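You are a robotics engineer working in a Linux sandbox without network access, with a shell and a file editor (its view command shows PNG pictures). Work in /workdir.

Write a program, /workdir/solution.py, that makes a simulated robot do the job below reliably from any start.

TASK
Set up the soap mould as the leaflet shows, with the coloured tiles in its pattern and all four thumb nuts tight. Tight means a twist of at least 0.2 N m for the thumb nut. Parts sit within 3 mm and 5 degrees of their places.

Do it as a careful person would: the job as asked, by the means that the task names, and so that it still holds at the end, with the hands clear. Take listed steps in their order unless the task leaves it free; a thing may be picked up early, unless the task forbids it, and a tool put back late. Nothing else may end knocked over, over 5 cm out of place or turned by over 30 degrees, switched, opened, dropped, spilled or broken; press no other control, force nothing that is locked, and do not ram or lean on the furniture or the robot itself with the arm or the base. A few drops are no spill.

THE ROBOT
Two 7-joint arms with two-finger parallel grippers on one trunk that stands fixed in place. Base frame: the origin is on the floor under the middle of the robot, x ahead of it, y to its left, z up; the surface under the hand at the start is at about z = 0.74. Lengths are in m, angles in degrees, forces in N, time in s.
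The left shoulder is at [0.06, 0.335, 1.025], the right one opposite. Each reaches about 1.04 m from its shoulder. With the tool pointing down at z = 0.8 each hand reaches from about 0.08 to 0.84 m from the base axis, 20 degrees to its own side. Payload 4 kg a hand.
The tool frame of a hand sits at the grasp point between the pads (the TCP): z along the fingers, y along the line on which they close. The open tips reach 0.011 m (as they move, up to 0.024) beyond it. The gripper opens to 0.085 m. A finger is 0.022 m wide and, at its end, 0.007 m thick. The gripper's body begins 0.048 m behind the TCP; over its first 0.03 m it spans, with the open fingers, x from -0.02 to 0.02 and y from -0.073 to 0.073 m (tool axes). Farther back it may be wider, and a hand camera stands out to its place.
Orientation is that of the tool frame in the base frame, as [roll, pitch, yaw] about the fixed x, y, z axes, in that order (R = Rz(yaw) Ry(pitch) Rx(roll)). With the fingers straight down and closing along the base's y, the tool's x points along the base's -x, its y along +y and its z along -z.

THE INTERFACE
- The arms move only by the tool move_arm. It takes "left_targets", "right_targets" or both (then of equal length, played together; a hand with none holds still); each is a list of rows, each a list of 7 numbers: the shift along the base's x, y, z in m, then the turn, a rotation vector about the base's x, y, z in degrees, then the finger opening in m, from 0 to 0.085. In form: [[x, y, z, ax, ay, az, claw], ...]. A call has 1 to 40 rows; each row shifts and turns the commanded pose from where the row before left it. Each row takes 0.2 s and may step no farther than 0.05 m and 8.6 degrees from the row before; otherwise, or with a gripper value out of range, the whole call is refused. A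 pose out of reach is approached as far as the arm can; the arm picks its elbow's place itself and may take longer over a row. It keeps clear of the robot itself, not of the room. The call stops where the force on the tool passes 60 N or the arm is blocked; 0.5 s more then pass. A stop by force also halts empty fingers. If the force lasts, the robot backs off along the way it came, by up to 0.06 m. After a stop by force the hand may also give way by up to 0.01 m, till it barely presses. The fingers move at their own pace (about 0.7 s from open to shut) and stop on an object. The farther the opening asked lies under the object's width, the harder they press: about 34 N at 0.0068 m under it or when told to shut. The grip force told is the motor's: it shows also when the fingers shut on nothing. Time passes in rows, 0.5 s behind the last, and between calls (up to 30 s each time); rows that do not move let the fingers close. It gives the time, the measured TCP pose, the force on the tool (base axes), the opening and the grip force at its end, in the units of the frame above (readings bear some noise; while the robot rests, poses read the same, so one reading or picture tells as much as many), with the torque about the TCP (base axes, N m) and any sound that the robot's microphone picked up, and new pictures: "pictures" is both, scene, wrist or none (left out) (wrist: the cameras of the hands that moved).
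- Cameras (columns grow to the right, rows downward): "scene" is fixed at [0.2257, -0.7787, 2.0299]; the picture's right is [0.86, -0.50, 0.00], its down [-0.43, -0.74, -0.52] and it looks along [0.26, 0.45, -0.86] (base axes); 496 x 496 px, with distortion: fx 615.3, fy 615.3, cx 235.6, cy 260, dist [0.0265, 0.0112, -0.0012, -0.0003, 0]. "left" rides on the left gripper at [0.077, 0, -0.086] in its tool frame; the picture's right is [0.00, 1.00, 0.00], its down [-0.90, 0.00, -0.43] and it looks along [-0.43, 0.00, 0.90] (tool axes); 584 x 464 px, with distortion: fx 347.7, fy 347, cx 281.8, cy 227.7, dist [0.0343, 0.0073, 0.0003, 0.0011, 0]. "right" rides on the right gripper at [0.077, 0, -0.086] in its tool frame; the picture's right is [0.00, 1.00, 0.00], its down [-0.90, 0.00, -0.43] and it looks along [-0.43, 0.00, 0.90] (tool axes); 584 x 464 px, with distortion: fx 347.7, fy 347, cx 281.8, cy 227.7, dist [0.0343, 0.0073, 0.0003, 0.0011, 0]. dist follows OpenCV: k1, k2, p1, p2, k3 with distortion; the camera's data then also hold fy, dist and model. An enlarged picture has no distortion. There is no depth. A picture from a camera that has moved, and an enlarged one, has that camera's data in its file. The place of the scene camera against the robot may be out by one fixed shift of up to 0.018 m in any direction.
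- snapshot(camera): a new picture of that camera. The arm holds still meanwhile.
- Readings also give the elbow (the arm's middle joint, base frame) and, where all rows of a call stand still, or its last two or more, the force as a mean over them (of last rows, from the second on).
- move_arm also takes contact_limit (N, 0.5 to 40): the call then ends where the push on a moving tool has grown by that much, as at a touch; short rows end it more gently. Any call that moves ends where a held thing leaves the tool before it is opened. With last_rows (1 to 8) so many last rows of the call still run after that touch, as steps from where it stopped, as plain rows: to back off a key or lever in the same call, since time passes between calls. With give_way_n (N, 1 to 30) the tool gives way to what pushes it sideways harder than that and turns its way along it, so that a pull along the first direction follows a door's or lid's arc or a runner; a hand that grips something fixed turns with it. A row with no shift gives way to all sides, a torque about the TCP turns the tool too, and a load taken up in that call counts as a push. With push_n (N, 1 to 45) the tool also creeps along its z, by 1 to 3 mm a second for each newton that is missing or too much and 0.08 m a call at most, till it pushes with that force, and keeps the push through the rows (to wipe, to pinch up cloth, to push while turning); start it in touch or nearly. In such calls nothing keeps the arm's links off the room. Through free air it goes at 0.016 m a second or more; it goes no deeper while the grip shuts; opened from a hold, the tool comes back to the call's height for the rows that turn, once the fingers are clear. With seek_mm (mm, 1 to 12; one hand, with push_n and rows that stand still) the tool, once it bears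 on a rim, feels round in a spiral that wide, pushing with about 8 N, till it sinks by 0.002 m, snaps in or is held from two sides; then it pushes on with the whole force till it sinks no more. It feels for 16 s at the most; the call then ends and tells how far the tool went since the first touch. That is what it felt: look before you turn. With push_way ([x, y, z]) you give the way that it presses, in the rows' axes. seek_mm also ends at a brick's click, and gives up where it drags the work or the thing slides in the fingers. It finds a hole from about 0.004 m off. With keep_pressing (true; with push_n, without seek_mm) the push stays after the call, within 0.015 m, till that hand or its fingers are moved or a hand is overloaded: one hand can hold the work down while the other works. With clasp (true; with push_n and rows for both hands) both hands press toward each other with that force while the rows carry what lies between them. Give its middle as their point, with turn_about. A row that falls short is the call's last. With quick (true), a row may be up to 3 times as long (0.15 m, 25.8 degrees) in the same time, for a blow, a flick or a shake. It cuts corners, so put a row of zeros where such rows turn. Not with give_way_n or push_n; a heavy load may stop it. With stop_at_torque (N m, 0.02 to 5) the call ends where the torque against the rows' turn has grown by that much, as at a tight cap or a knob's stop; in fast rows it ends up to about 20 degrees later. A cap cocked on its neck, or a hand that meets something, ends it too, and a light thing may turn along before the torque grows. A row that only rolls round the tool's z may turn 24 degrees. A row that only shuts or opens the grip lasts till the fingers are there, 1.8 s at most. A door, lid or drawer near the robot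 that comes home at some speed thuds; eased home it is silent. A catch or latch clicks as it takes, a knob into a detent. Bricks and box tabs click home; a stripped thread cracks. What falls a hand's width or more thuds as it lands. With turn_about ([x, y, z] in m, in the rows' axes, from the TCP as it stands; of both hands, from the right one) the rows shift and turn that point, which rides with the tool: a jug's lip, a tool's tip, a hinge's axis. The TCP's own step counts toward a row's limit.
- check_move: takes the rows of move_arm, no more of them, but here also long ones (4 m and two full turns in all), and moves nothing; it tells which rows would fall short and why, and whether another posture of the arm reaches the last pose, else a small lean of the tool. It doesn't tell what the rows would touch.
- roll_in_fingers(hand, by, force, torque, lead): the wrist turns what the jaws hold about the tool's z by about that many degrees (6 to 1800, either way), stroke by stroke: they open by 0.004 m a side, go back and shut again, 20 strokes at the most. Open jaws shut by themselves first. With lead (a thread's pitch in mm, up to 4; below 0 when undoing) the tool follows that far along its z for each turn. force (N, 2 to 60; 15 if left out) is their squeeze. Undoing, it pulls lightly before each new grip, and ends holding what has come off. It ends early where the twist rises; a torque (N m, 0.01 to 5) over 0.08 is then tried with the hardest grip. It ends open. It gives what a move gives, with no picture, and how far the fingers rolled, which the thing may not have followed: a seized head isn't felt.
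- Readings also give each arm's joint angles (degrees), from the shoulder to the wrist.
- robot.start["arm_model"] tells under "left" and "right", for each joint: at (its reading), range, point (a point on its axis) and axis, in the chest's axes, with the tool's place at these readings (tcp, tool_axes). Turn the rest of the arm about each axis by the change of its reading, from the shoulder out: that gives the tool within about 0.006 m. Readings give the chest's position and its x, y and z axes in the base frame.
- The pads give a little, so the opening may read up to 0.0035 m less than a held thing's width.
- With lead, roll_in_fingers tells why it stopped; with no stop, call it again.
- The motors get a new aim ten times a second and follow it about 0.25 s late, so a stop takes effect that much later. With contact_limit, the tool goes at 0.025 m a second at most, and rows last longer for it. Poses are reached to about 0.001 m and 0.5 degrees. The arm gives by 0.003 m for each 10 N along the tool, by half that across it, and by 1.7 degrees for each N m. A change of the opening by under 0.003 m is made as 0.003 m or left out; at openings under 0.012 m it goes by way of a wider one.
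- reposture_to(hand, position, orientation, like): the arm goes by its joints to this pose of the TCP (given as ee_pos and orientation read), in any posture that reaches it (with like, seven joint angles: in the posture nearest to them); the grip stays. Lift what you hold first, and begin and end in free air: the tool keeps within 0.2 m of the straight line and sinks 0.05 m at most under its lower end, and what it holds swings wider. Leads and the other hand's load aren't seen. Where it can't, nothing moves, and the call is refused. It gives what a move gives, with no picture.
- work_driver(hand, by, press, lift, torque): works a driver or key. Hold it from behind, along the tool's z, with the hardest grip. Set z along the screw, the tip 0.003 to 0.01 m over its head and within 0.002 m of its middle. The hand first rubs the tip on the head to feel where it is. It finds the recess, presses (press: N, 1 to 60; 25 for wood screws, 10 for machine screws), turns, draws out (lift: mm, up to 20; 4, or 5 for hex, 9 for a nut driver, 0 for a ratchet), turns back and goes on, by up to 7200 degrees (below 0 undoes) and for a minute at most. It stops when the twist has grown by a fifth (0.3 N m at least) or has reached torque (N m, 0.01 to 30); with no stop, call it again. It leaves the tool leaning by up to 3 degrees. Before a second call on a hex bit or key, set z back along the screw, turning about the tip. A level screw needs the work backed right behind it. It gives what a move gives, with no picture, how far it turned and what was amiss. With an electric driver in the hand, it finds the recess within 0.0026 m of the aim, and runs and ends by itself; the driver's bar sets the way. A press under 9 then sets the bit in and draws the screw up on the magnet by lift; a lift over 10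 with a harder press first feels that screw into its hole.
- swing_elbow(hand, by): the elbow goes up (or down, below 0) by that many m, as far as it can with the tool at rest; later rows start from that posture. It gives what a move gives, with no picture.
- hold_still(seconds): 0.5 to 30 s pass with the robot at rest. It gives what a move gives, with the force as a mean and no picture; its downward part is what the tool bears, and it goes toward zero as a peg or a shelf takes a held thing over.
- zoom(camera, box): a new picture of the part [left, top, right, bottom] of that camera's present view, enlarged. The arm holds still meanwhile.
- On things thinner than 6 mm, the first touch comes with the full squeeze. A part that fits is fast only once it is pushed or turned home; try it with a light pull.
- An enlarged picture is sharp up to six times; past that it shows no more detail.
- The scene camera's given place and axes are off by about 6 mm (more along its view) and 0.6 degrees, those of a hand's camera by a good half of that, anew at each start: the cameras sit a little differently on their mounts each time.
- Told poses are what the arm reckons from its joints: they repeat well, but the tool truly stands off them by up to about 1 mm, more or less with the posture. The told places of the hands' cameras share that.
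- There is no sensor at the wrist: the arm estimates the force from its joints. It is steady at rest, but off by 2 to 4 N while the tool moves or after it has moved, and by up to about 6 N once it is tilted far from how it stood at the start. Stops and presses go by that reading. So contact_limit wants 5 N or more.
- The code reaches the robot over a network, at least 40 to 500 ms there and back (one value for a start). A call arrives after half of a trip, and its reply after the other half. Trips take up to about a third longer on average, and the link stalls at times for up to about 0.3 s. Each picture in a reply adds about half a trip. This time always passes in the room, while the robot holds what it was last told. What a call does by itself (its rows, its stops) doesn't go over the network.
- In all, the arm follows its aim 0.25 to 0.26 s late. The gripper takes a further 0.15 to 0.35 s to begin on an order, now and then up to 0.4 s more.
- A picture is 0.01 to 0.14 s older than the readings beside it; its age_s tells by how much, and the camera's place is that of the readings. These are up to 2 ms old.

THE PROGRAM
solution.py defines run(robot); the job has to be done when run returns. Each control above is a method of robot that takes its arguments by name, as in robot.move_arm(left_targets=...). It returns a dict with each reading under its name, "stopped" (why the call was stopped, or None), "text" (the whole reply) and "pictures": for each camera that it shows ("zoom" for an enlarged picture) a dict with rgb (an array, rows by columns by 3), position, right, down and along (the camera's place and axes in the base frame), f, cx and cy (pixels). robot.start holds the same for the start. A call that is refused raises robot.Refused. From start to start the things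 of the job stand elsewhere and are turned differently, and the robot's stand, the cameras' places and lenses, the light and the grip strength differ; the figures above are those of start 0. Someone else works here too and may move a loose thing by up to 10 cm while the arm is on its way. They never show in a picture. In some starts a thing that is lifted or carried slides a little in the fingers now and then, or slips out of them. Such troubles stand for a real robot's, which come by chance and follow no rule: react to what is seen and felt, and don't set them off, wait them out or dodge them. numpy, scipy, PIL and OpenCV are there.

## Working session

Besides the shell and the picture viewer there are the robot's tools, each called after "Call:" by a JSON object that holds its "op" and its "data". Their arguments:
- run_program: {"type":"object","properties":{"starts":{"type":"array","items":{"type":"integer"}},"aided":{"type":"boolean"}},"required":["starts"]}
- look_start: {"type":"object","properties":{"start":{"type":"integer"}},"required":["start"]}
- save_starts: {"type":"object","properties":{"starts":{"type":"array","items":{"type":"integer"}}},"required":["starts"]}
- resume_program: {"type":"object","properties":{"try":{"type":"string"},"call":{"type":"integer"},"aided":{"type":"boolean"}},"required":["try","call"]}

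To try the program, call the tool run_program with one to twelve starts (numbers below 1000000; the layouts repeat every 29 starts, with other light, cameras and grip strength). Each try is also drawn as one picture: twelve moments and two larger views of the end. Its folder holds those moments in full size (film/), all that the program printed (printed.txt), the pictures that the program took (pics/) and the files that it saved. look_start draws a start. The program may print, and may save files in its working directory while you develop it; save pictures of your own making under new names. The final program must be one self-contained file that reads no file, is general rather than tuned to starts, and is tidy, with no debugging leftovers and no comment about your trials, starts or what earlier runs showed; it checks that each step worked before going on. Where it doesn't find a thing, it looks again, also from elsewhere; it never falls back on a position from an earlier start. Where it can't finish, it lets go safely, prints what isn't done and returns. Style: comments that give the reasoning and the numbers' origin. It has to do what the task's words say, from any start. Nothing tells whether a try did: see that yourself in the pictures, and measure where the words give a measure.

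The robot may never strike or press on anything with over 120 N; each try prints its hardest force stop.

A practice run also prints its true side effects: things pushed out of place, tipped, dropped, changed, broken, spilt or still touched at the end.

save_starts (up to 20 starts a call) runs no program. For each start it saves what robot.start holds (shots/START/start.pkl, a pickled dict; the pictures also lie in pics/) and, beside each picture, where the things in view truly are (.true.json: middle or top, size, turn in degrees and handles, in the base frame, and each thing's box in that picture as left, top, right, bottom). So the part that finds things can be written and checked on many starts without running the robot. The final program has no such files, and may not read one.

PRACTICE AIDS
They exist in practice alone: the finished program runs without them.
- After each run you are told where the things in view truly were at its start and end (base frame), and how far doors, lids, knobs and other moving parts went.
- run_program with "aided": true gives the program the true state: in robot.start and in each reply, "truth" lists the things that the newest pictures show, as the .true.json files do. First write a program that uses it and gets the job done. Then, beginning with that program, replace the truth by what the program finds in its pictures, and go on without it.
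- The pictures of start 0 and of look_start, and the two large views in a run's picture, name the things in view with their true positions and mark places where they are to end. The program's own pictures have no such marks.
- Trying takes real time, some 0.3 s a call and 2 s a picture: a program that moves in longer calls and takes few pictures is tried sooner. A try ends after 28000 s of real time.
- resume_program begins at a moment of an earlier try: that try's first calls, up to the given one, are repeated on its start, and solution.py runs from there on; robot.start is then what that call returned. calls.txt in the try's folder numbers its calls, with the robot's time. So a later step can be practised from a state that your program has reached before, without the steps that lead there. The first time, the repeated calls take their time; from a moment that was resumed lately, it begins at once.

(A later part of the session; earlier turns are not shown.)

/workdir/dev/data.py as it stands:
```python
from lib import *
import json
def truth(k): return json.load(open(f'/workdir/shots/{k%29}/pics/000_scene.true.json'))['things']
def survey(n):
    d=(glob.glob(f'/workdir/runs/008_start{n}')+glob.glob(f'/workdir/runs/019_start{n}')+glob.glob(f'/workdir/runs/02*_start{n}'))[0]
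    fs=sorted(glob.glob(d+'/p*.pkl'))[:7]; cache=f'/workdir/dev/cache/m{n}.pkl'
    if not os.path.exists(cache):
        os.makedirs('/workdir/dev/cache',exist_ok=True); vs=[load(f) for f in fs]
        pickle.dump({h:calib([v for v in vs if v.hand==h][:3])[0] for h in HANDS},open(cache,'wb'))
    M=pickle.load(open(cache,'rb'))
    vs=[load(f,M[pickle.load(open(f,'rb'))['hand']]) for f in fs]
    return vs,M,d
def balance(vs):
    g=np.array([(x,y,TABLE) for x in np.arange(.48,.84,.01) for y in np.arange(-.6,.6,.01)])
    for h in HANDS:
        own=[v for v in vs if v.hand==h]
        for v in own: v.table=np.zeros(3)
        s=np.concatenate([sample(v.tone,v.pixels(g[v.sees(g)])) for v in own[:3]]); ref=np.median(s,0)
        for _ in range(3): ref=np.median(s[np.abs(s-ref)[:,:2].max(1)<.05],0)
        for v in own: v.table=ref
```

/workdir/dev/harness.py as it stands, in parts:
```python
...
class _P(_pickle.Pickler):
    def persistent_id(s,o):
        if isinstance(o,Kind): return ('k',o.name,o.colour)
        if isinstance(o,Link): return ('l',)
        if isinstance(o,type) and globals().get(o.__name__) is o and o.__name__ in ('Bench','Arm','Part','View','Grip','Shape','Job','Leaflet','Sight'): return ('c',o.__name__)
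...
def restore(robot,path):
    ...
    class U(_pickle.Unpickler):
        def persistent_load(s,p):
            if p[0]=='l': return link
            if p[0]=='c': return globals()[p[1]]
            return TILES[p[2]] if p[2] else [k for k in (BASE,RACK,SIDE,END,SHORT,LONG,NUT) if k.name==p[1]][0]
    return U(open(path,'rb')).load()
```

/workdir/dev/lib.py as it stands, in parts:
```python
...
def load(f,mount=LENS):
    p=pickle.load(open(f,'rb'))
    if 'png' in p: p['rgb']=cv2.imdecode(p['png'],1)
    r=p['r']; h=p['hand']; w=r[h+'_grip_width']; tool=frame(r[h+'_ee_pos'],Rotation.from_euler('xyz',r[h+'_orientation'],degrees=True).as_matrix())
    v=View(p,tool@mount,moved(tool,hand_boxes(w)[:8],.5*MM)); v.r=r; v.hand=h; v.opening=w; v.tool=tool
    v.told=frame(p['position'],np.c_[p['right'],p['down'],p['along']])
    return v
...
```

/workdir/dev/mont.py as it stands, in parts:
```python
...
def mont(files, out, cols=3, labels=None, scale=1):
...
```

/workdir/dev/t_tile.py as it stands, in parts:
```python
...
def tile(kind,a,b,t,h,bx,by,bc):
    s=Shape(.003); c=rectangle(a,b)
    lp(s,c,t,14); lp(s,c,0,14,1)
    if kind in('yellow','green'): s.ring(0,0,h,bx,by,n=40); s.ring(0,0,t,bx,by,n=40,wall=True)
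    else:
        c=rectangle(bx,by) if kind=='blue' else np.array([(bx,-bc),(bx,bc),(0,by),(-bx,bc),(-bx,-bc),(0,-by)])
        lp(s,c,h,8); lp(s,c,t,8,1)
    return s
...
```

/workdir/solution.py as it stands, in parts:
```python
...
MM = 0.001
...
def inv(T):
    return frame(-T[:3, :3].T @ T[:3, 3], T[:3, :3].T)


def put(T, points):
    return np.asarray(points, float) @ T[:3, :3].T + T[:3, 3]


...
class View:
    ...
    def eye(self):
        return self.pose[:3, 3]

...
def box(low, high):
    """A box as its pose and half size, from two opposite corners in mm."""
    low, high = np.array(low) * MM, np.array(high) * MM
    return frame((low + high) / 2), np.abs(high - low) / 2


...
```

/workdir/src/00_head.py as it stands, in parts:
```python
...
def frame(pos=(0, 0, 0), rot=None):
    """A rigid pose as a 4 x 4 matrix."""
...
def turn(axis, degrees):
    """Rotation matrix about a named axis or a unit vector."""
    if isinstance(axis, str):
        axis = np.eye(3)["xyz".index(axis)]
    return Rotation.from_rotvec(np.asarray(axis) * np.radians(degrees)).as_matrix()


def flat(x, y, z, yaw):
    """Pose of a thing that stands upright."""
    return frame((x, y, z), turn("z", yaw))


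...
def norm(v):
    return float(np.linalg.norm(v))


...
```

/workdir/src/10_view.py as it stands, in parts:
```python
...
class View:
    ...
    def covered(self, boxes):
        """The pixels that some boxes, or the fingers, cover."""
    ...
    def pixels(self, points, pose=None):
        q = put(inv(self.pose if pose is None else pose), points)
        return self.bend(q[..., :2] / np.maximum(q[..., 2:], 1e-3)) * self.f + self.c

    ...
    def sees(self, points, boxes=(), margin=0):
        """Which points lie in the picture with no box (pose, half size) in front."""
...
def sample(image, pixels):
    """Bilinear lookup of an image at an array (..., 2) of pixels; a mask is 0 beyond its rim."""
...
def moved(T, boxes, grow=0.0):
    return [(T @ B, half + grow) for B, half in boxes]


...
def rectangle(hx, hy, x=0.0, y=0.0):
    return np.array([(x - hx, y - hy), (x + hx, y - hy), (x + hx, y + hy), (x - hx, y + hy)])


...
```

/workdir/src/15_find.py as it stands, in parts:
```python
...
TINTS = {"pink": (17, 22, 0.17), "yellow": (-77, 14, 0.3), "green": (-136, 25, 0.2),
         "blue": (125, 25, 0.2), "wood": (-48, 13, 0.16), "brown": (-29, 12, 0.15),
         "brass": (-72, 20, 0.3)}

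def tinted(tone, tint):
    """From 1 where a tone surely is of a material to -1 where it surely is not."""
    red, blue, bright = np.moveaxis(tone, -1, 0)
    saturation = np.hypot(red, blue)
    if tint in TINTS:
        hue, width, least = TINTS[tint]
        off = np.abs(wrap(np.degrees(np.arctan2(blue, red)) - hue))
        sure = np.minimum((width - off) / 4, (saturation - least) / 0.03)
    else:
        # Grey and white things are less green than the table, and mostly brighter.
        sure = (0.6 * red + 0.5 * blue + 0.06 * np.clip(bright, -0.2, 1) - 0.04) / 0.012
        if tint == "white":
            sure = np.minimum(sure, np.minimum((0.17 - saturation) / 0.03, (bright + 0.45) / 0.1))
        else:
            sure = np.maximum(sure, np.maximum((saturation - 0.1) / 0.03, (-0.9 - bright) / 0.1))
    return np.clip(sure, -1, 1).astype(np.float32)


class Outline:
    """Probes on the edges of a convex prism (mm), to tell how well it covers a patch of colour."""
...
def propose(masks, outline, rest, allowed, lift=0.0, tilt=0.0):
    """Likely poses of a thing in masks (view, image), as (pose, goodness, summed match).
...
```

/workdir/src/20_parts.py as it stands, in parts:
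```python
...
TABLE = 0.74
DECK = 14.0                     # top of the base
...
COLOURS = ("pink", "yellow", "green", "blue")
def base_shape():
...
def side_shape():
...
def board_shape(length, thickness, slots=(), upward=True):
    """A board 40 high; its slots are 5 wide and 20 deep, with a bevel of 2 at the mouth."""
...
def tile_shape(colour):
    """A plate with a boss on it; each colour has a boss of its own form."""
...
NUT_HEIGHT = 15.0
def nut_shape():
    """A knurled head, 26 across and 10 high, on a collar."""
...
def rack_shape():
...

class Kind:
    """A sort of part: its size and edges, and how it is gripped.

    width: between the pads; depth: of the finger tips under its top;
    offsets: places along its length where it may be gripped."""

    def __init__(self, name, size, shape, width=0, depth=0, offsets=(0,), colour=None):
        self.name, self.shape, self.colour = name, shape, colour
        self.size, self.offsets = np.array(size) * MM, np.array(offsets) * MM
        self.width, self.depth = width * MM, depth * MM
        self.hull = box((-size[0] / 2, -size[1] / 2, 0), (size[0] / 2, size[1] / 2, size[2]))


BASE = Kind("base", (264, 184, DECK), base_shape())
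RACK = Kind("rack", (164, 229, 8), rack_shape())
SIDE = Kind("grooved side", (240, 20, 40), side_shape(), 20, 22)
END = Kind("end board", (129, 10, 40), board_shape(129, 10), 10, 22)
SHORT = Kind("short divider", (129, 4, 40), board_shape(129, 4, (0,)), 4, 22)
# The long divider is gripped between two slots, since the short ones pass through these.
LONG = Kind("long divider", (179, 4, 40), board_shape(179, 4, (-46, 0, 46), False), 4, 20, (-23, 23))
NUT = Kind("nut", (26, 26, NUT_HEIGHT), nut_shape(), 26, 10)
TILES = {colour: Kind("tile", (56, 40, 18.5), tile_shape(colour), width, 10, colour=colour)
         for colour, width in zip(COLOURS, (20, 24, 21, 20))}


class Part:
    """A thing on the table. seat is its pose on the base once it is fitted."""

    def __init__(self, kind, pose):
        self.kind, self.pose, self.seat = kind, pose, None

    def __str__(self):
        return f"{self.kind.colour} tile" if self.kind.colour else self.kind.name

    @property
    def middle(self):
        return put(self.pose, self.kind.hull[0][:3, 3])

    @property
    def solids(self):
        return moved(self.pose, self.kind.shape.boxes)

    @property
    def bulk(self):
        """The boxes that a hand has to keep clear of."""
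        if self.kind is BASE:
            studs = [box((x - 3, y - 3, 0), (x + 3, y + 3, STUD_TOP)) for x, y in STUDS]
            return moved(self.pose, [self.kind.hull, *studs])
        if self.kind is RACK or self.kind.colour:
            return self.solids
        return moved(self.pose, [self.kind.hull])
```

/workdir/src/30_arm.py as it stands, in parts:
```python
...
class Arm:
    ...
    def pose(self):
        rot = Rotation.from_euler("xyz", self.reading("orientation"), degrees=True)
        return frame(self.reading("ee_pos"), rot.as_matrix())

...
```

View /workdir/dev/v/a.png

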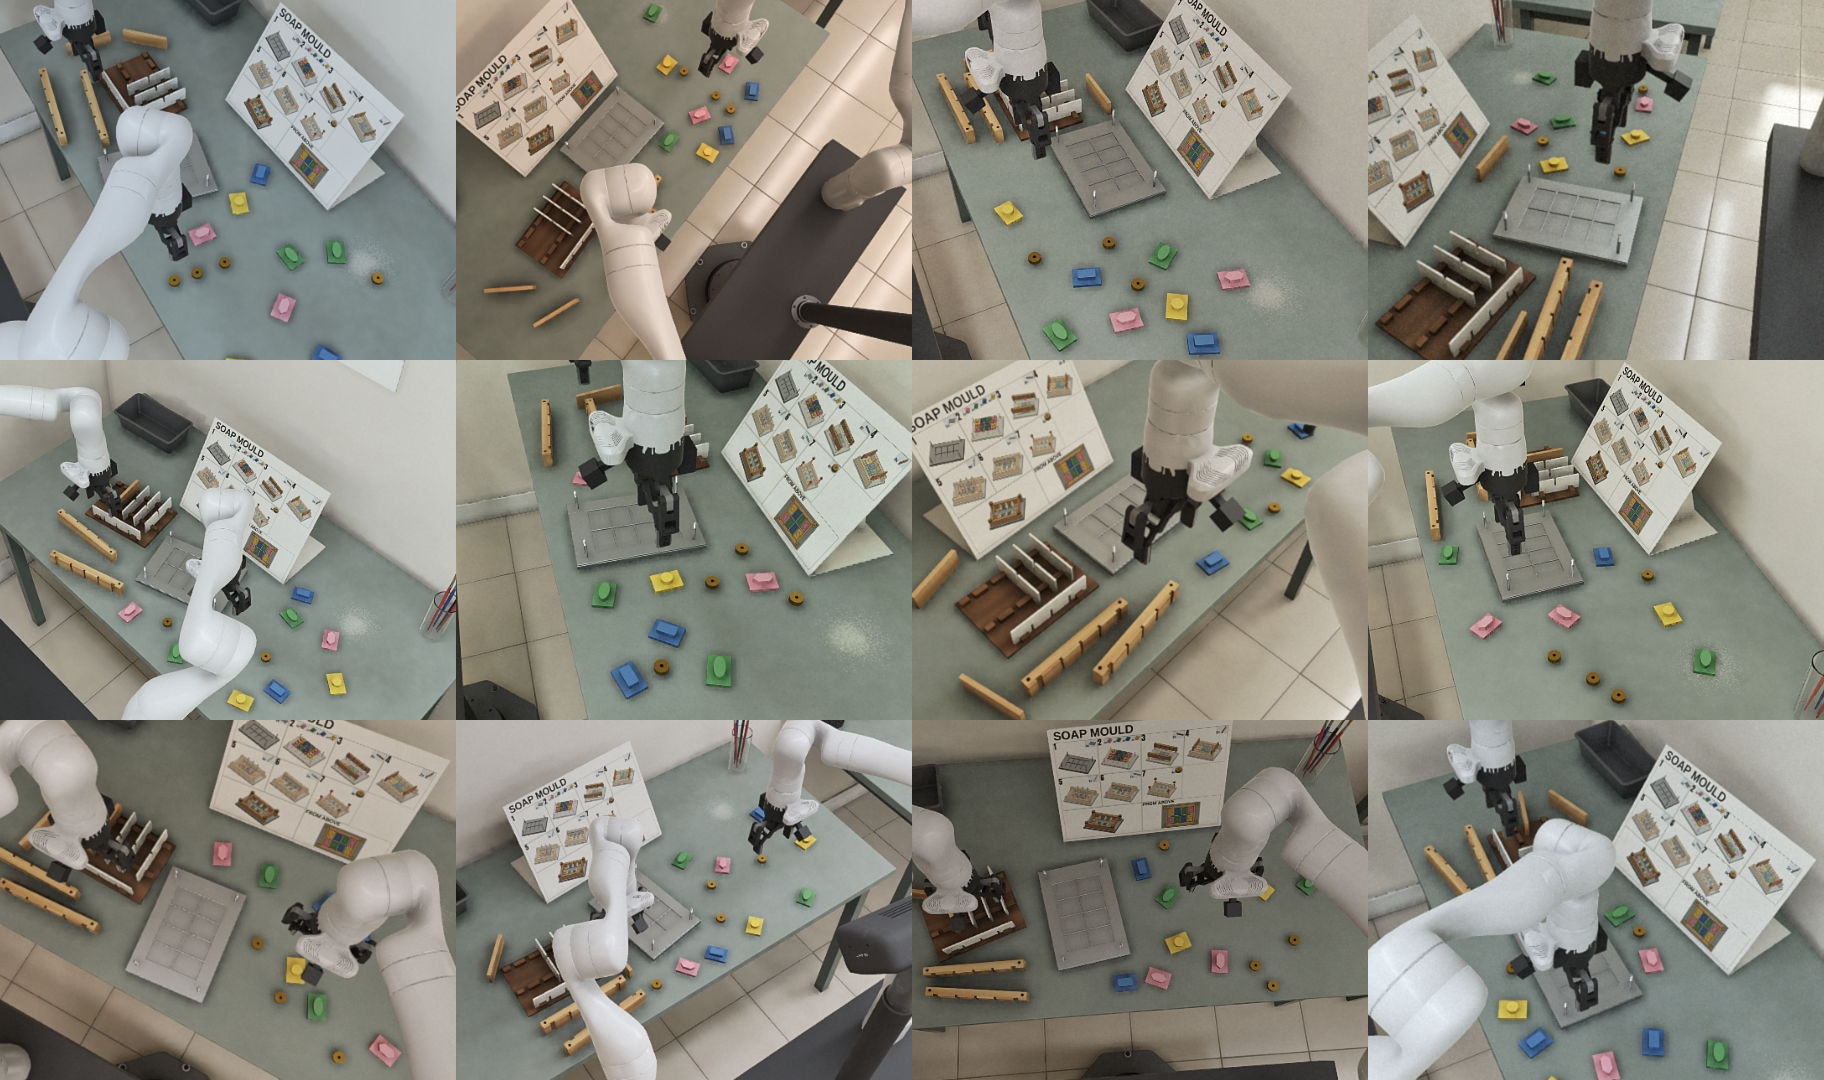

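```bash
cd /workdir/dev; python -c "
from data import *
ims=[]
for n in (44,):
    vs,M,d=survey(n); ims+=[v.rgb.astype(np.uint8) for v in vs]
    for v in vs: print(v.hand,v.eye.round(3),v.pose[:3,2].round(2))
mont(ims,'v/a.png',4,None,scale=.8)"; python -c "
import json
for t in json.load(open('/workdir/shots/15/pics/000_scene.true.json'))['things']: print(t)" | cut -c1-330
```

```text
left [0.6   0.462 1.165] [-0.    0.23 -0.97]
left [0.6   0.233 1.166] [-0.    0.23 -0.97]
left [0.6   0.002 1.165] [-0.    0.23 -0.97]
right [ 0.602 -0.46   1.162] [ 0.   -0.23 -0.97]
right [ 0.602 -0.23   1.162] [ 0.   -0.23 -0.97]
right [ 0.602 -0.001  1.162] [ 0.   -0.23 -0.97]
right [ 0.51  -0.099  1.118] [ 0.82  0.   -0.57]
{'name': 'soap mould base', 'centre': [0.568, 0.068, 0.772], 'size': [0.264, 0.184, 0.065], 'yaw': -24.0, 'tilt': 0, 'foot_top_z': [0.74, 0.805], 'box': [180, 205, 264, 265]}
{'name': 'mould tile', 'centre': [0.658, -0.278, 0.749], 'size': [0.04, 0.056, 0.019], 'yaw': -75.0, 'tilt': 0, 'foot_top_z': [0.74, 0.759], 'box': [311, 295, 336, 318]}
{'name': 'mould tile', 'centre': [0.542, -0.298, 0.749], 'size': [0.04, 0.056, 0.019], 'yaw': -77.0, 'tilt': 0, 'foot_top_z': [0.74, 0.759], 'box': [280, 320, 305, 344]}
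{'name': 'mould tile', 'centre': [0.652, -0.354, 0.749], 'size': [0.04, 0.056, 0.019], 'yaw': 50.0, 'tilt': 0, 'foot_top_z': [0.74, 0.759], 'box': [327, 320, 349, 337]}
{'name': 'mould tile', 'centre': [0.364, -0.057, 0.749], 'size': [0.04, 0.056, 0.019], 'yaw': -91.0, 'tilt': 0, 'foot_top_z': [0.74, 0.759], 'box': [176, 286, 201, 304]}
{'name': 'mould tile', 'centre': [0.632, -0.495, 0.749], 'size': [0.04, 0.056, 0.019], 'yaw': 160.0, 'tilt': 0, 'foot_top_z': [0.74, 0.759], 'box': [355, 361, 377, 386]}
{'name': 'mould tile', 'centre': [0.418, -0.269, 0.749], 'size': [0.04, 0.056, 0.019], 'yaw': -122.0, 'tilt': 0, 'foot_top_z': [0.74, 0.759], 'box': [236, 337, 257, 353]}
{'name': 'mould tile', 'centre': [0.414, -0.181, 0.749], 'size': [0.04, 0.056, 0.019], 'yaw': 159.0, 'tilt': 0, 'foot_top_z': [0.74, 0.759], 'box': [220, 310, 237, 332]}
{'name': 'mould tile', 'centre': [0.398, -0.375, 0.749], 'size': [0.04, 0.056, 0.019], 'yaw': 11.0, 'tilt': 0, 'foot_top_z': [0.74, 0.759], 'box': [249, 368, 276, 393]}
{'name': 'grooved side', 'centre': [0.43, 0.348, 0.76], 'size': [0.24, 0.02, 0.04], 'yaw': -92.0, 'tilt': 0, 'foot_top_z': [0.74, 0.78], 'box': [122, 157, 163, 219]}
{'name': 'grooved side', 'centre': [0.366, 0.461, 0.76], 'size': [0.24, 0.02, 0.04], 'yaw': 95.0, 'tilt': 0, 'foot_top_z': [0.74, 0.78], 'box': [83, 144, 130, 201]}
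{'name': 'end board', 'centre': [0.626, 0.531, 0.745], 'size': [0.01, 0.129, 0.04], 'yaw': 103.0, 'tilt': 90, 'foot_top_z': [0.74, 0.75], 'box': [151, 120, 189, 145]}
{'name': 'end board', 'centre': [0.502, 0.32, 0.76], 'size': [0.01, 0.129, 0.04], 'yaw': -172.0, 'tilt': 0, 'foot_top_z': [0.74, 0.78], 'box': [153, 167, 181, 201]}
{'name': 'short divider', 'centre': [0.662, 0.38, 0.768], 'size': [0.129, 0.004, 0.04], 'yaw': 4.0, 'tilt': 0, 'foot_top_z': [0.748, 0.788], 'box': [184, 138, 220, 164]}
{'name': 'short divider', 'centre': [0.665, 0.338, 0.768], 'size': [0.129, 0.004, 0.04], 'yaw': 4.0, 'tilt': 0, 'foot_top_z': [0.748, 0.788], 'box': [192, 145, 227, 172]}
{'name': 'short divider', 'centre': [0.667, 0.296, 0.768], 'size': [0.129, 0.004, 0.04], 'yaw': 4.0, 'tilt': 0, 'foot_top_z': [0.748, 0.788], 'box': [200, 153, 235, 180]}
```

View /workdir/dev/v/a.png

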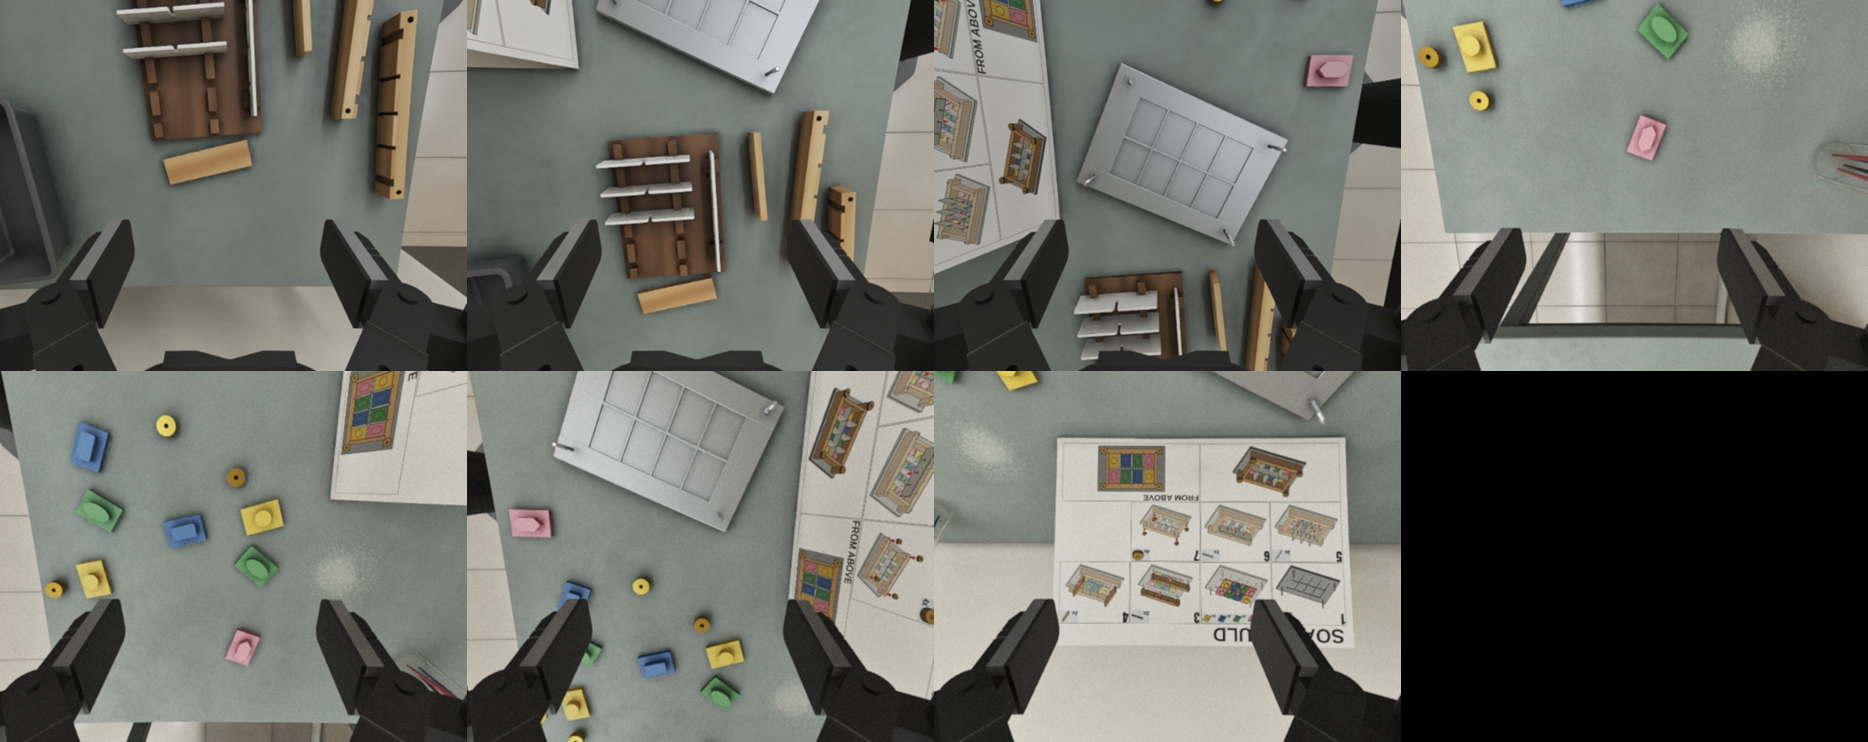

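```bash
cd /workdir/dev; cat > gt.py <<'EOF'
from data import *
def gt(n):
    tr=truth(n); parts=[]; shorts=[t for t in tr if 'short' in t['name']]
    for t in tr:
        nm=t['name']; c=t['centre']; z=t['foot_top_z'][0]
        if 'base' in nm: parts.append(Part(BASE,flat(c[0],c[1],z,t['yaw'])))
        if 'tile' in nm: parts.append(Part(TILES['pink'],flat(c[0],c[1],z,t['yaw']+90)))
        if 'side' in nm: parts.append(Part(SIDE,flat(c[0],c[1],z,t['yaw'])))
        if 'end' in nm:
            T=flat(*c,t['yaw']+90)
            if t['tilt']>80: T=T@frame(rot=turn('x',90))
            parts.append(Part(END,T@frame((0,0,-.02)))); parts[-1].tilt=t['tilt']
        if 'short' in nm: parts.append(Part(SHORT,flat(c[0],c[1],z,t['yaw'])))
    if len(shorts)==3:
        yaw=shorts[0]['yaw']; m=sorted(shorts,key=lambda t:put(inv(flat(0,0,0,yaw)),t['centre'])[1])[1]
        R=flat(*m['centre'][:2],TABLE,m['yaw'])@frame((-.027,.042,0))
        parts+=[Part(RACK,R),Part(LONG,R@flat(-.069,0,.008,90))]
    return parts
EOF
cat > t_wood.py <<'EOF'
from gt import *
S={'side':[], 'end':[], 'rack':[], 'base':[], 'div':[]}
for n in range(29,53):
    vs,M,d=survey(n); balance(vs); P=gt(n)
    for v in vs[:6]:
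        t=v.tone; f=v.covered([]); fs=v.fingers; v.fingers=()
        for p in P:
            k={SIDE:'side',END:'end',RACK:'rack',BASE:'base',SHORT:'div'}.get(p.kind)
            if not k: continue
            m=v.covered(moved(p.pose,[p.kind.hull]))&~f&~v.covered([b for q in P if q is not p and q.kind.size[2]>.02 for b in moved(q.pose,[q.kind.hull],.002)])
            m=cv2.erode(m.astype(np.uint8),np.ones((5,5)))>0
            S[k].append(t[m][::5])
ims=[]
for k,s in S.items():
    s=np.concatenate(s); hue=np.degrees(np.arctan2(s[:,1],s[:,0])); sat=np.hypot(s[:,0],s[:,1])
    for a,b,ra,rb in ((s[:,0],-s[:,1],(-.2,1.3),(-.2,1.3)),(hue,s[:,2],(-100,50),(-2.5,1))):
        H=np.histogram2d(b,a,150,[rb,ra])[0][::-1]; im=cv2.applyColorMap((np.log1p(H)/np.log1p(H.max())*255).astype(np.uint8),cv2.COLORMAP_JET)[...,::-1]
        im=cv2.resize(im,None,fx=2,fy=2,interpolation=0); 
        for g in range(0,300,40): im[g,:]//=2; im[:,g]//=2
        ims.append(im)
mont(ims[::2]+ims[1::2],'v/a.png',5,[k+' R/G vs G/B -.2..1.3' for k in S]+[k+' hue -100..50 bright -2.5..1' for k in S])
EOF
python t_wood.py
```

```text
(no output)
```

View /workdir/dev/v/a.png

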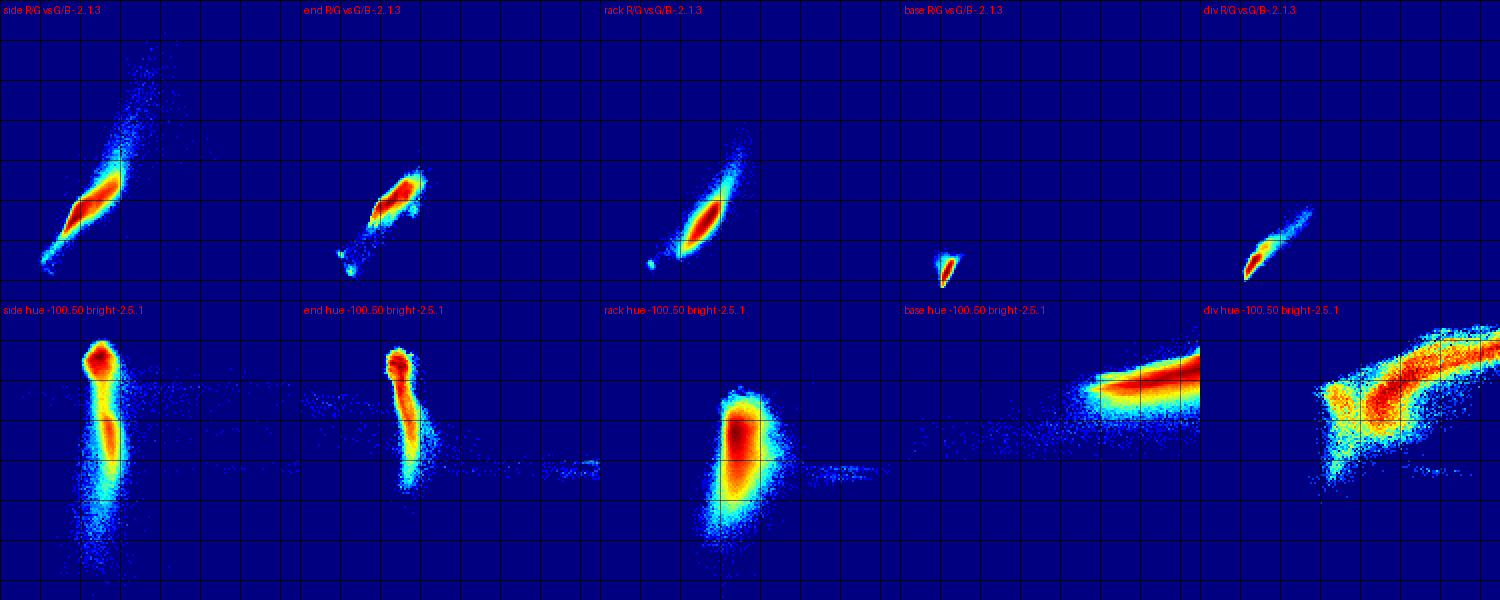

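```bash
cd /workdir; python - <<'EOF'
import re
s=open('src/15_find.py').read()
s=s.replace('"wood": (-48, 13, 0.16), "brown": (-29, 12, 0.15)','"wood": (-51, 12, 0.16), "brown": (-27, 15, 0.15)').replace('"brass": (-72, 20, 0.3)','"brass": (-72, 20, 0.22)')
s=s.replace("sure = np.minimum((width - off) / 4,","sure = np.minimum((width - off) / 3,")
open('src/15_find.py','w').write(s)
s=open('src/20_parts.py').read()
a=s.index('class Kind:'); b=s.index('class Part:')
s=s[:a]+'''class Kind:
    """A sort of part: its size, edges and colour, and how it is gripped.

    flips: the axes about which a half turn gives the same outline but another pose;
    width: between the pads; depth: of the finger tips under its top;
    offsets: places along its length where it may be gripped."""

    def __init__(self, name, size, shape, tint, flips="", width=0, depth=0, offsets=(0,)):
        self.name, self.shape, self.tint = name, shape, tint
        self.size, self.offsets = np.array(size) * MM, np.array(offsets) * MM
        self.width, self.depth = width * MM, depth * MM
        self.hull = box((-size[0] / 2, -size[1] / 2, 0), (size[0] / 2, size[1] / 2, size[2]))
        self.flips = [np.eye(4), *(self.spun(axis, 180) for axis in flips)]
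        self.tile = tint in COLOURS
        corners = rectangle(size[0] / 2, size[1] / 2)
        if tint == "brass":
            corners = [turn("z", a)[:2, 0] * size[0] / 2 for a in range(0, 360, 45)]
        self.outline = Outline(corners, 0, 7.2 if self.tile else size[2])

    def spun(self, axis, degrees):
        """A turn about the part's middle."""
        return self.hull[0] @ frame(rot=turn(axis, degrees)) @ inv(self.hull[0])


BASE = Kind("base", (264, 184, DECK), base_shape(), "white")
RACK = Kind("rack", (164, 229, 8), rack_shape(), "brown", "z")
SIDE = Kind("grooved side", (240, 20, 40), side_shape(), "wood", "z", 20, 22)
END = Kind("end board", (129, 10, 40), board_shape(129, 10), "wood", "", 10, 22)
SHORT = Kind("short divider", (129, 4, 40), board_shape(129, 4, (0,)), "white", "x", 4, 22)
# The long divider is gripped between two slots, since the short ones pass through these.
LONG = Kind("long divider", (179, 4, 40), board_shape(179, 4, (-46, 0, 46), False), "white", "x",
            4, 20, (-23, 23))
NUT = Kind("thumb nut", (26, 26, NUT_HEIGHT), nut_shape(), "brass", "x", 26, 10)
TILES = {colour: Kind(f"{colour} tile", (56, 40, 18.5), tile_shape(colour), colour, "x", width, 10)
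         for colour, width in zip(COLOURS, (20, 24, 21, 20))}


'''+s[b:]
s=s.replace('''f"{self.kind.colour} tile" if self.kind.colour else self.kind.name''','self.kind.name').replace('self.kind.colour','self.kind.tile')
open('src/20_parts.py','w').write(s)
s=open('dev/harness.py').read()
s=s.replace("('k',o.name,o.colour)","('k',o.name)").replace("return TILES[p[2]] if p[2] else [k for k in (BASE,RACK,SIDE,END,SHORT,LONG,NUT) if","return [k for k in (BASE,RACK,SIDE,END,SHORT,LONG,NUT,*TILES.values()) if")
open('dev/harness.py','w').write(s)
EOF
cd dev; cat > t_find.py <<'EOF'
from gt import *
import time
def masks(views,kind,known):
    out=[]
    for v in views:
        m=tinted(v.tone,kind.tint)
        alike=lambda p: p.kind.tint==kind.tint or {p.kind.tint,kind.tint}&{'brass'} and p.kind.tint in('yellow','wood')
        m[v.covered([b for p in known if p.kind.size[2]>.015 for b in moved(p.pose,[p.kind.hull])])&(m<0)]=0
        m[v.covered([b for p in known if alike(p) for b in moved(p.pose,p.kind.shape.boxes if p.kind.tile else [p.kind.hull],.002)])]=0
        out.append((v,m))
    return out
allowed=lambda p:(p[:,0]>.25)&(p[:,0]<.95)&(np.abs(p[:,1])<.8)
for n in map(int,sys.argv[1:]):
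    vs,M,d=survey(n); balance(vs); G=gt(n); vs=vs[:6]; known=[]
    print('==',n)
    for kind,count in [(BASE,1),(RACK,1),(SIDE,2),(END,2),*[(k,2) for k in TILES.values()],(NUT,4)]:
        t=time.time(); ms=masks(vs,kind,known); c=[]
        for rest,lift,tilt in ([(np.eye(3),.008,7),(turn('x',90),0,0)] if kind is END else [(np.eye(3),0,0)]):
            c+=propose(ms,kind.outline,rest,allowed,lift,tilt)
        c.sort(key=lambda x:-x[1]); t=time.time()-t; o=[]
        for T,g,tot in c[:count+2]:
            p=Part(kind,T); q=[q for q in G if q.kind is kind or q.kind.tile and kind.tile]
            e=min([norm(p.middle-x.middle) for x in q]+[.999])*1e3
            o.append(f'{g:.2f}/{tot:.0f}/{e:.0f}')
        print(f'{kind.name[:6]:6} {t:.1f}s',*o[:count],'|',*o[count:])
        known+=[Part(kind,x[0]) for x in c[:count]]
EOF
python t_find.py 29 44 48
```

```text
== 29
base   0.4s 0.68/51/1 | 0.39/30/56 0.37/28/57
rack   0.4s 0.87/82/1 | 0.49/48/43 0.48/35/45
groove 0.3s 0.83/39/1 0.79/47/1 | 0.52/27/58 0.48/25/79
end bo 0.5s 0.89/53/1 0.87/45/1 | 0.58/36/21 0.53/29/41
pink t 0.2s 0.89/50/1 0.83/38/1 | 0.36/18/23 0.32/16/27
yellow 0.2s 0.89/48/1 0.89/48/1 | 0.34/18/26 0.33/17/19
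green  0.2s 0.92/71/2 0.89/47/2 | 0.23/10/144 0.16/7/130
blue t 0.2s 0.91/60/1 0.89/47/2 | 0.40/21/27 0.34/24/23
thumb  0.2s 0.87/39/999 0.85/37/999 0.83/40/999 0.77/20/999 | 0.50/14/999 0.36/15/999
== 44
base   0.4s 0.64/46/1 | 0.45/24/338 0.44/26/286
rack   0.4s 0.84/71/1 | 0.46/40/70 0.45/42/46
groove 0.3s 0.81/37/3 0.77/30/2 | 0.60/29/28 0.57/26/32
end bo 0.5s 0.88/45/1 0.84/46/6 | 0.51/24/27 0.49/26/29
pink t 0.2s 0.88/44/1 0.88/44/2 | 0.35/18/24 0.34/18/23
yellow 0.2s 0.91/62/3 0.88/46/3 | 0.33/22/16 0.33/18/24
green  0.2s 0.92/71/3 0.85/34/2 | 0.38/30/21 0.32/14/21
blue t 0.2s 0.90/55/2 0.86/37/2 | 0.37/23/22 0.30/17/24
thumb  0.2s 0.87/40/999 0.84/32/999 0.80/39/999 0.77/34/999 | 0.36/21/999 0.26/10/999
== 48
base   0.4s 0.67/39/1 | 0.45/16/518 0.44/30/55
rack   0.4s 0.76/59/0 | 0.46/36/47 0.42/32/58
groove 0.3s 0.78/39/2 0.69/34/0 | 0.43/24/61 0.43/22/60
end bo 0.5s 0.92/69/1 0.78/35/1 | 0.49/32/40 0.49/24/27
pink t 0.2s 0.90/60/1 0.83/30/1 | 0.37/27/26 0.32/19/17
yellow 0.2s 0.92/70/1 0.90/57/0 | 0.37/26/35 0.37/28/25
green  0.2s 0.92/72/1 0.73/44/1 | 0.40/22/26 0.38/29/23
blue t 0.2s 0.89/48/1 0.89/48/1 | 0.35/18/24 0.24/12/159
thumb  0.2s 0.90/58/999 0.88/48/999 0.84/41/999 0.77/20/999 | 0.64/17/999 0.35/16/999
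```

```bash
cd /workdir
cd dev; cat > t_ortho.py <<'EOF'
from gt import *
xs=np.arange(1.15,.2,-.004); ys=np.arange(.85,-.85,-.004)
G=np.stack([*np.meshgrid(xs,ys,indexing='ij'),np.full((len(xs),len(ys)),TABLE)],-1)
ims=[]
for n in range(29,53):
    vs,M,d=survey(n); o=np.zeros(G.shape,np.uint8); best=np.full(G.shape[:2],9.)
    for v in vs:
        ok=v.sees(G.reshape(-1,3)).reshape(G.shape[:2]); dist=np.linalg.norm(G-v.eye,axis=-1)+(v is vs[6])
        m=ok&(dist<best); best[m]=dist[m]; o[m]=sample(v.rgb,v.pixels(G))[m]
    ims.append(o)
mont(ims,'v/a.png',4,list(range(24)))
EOF
python t_ortho.py
```

```text
(no output)
```

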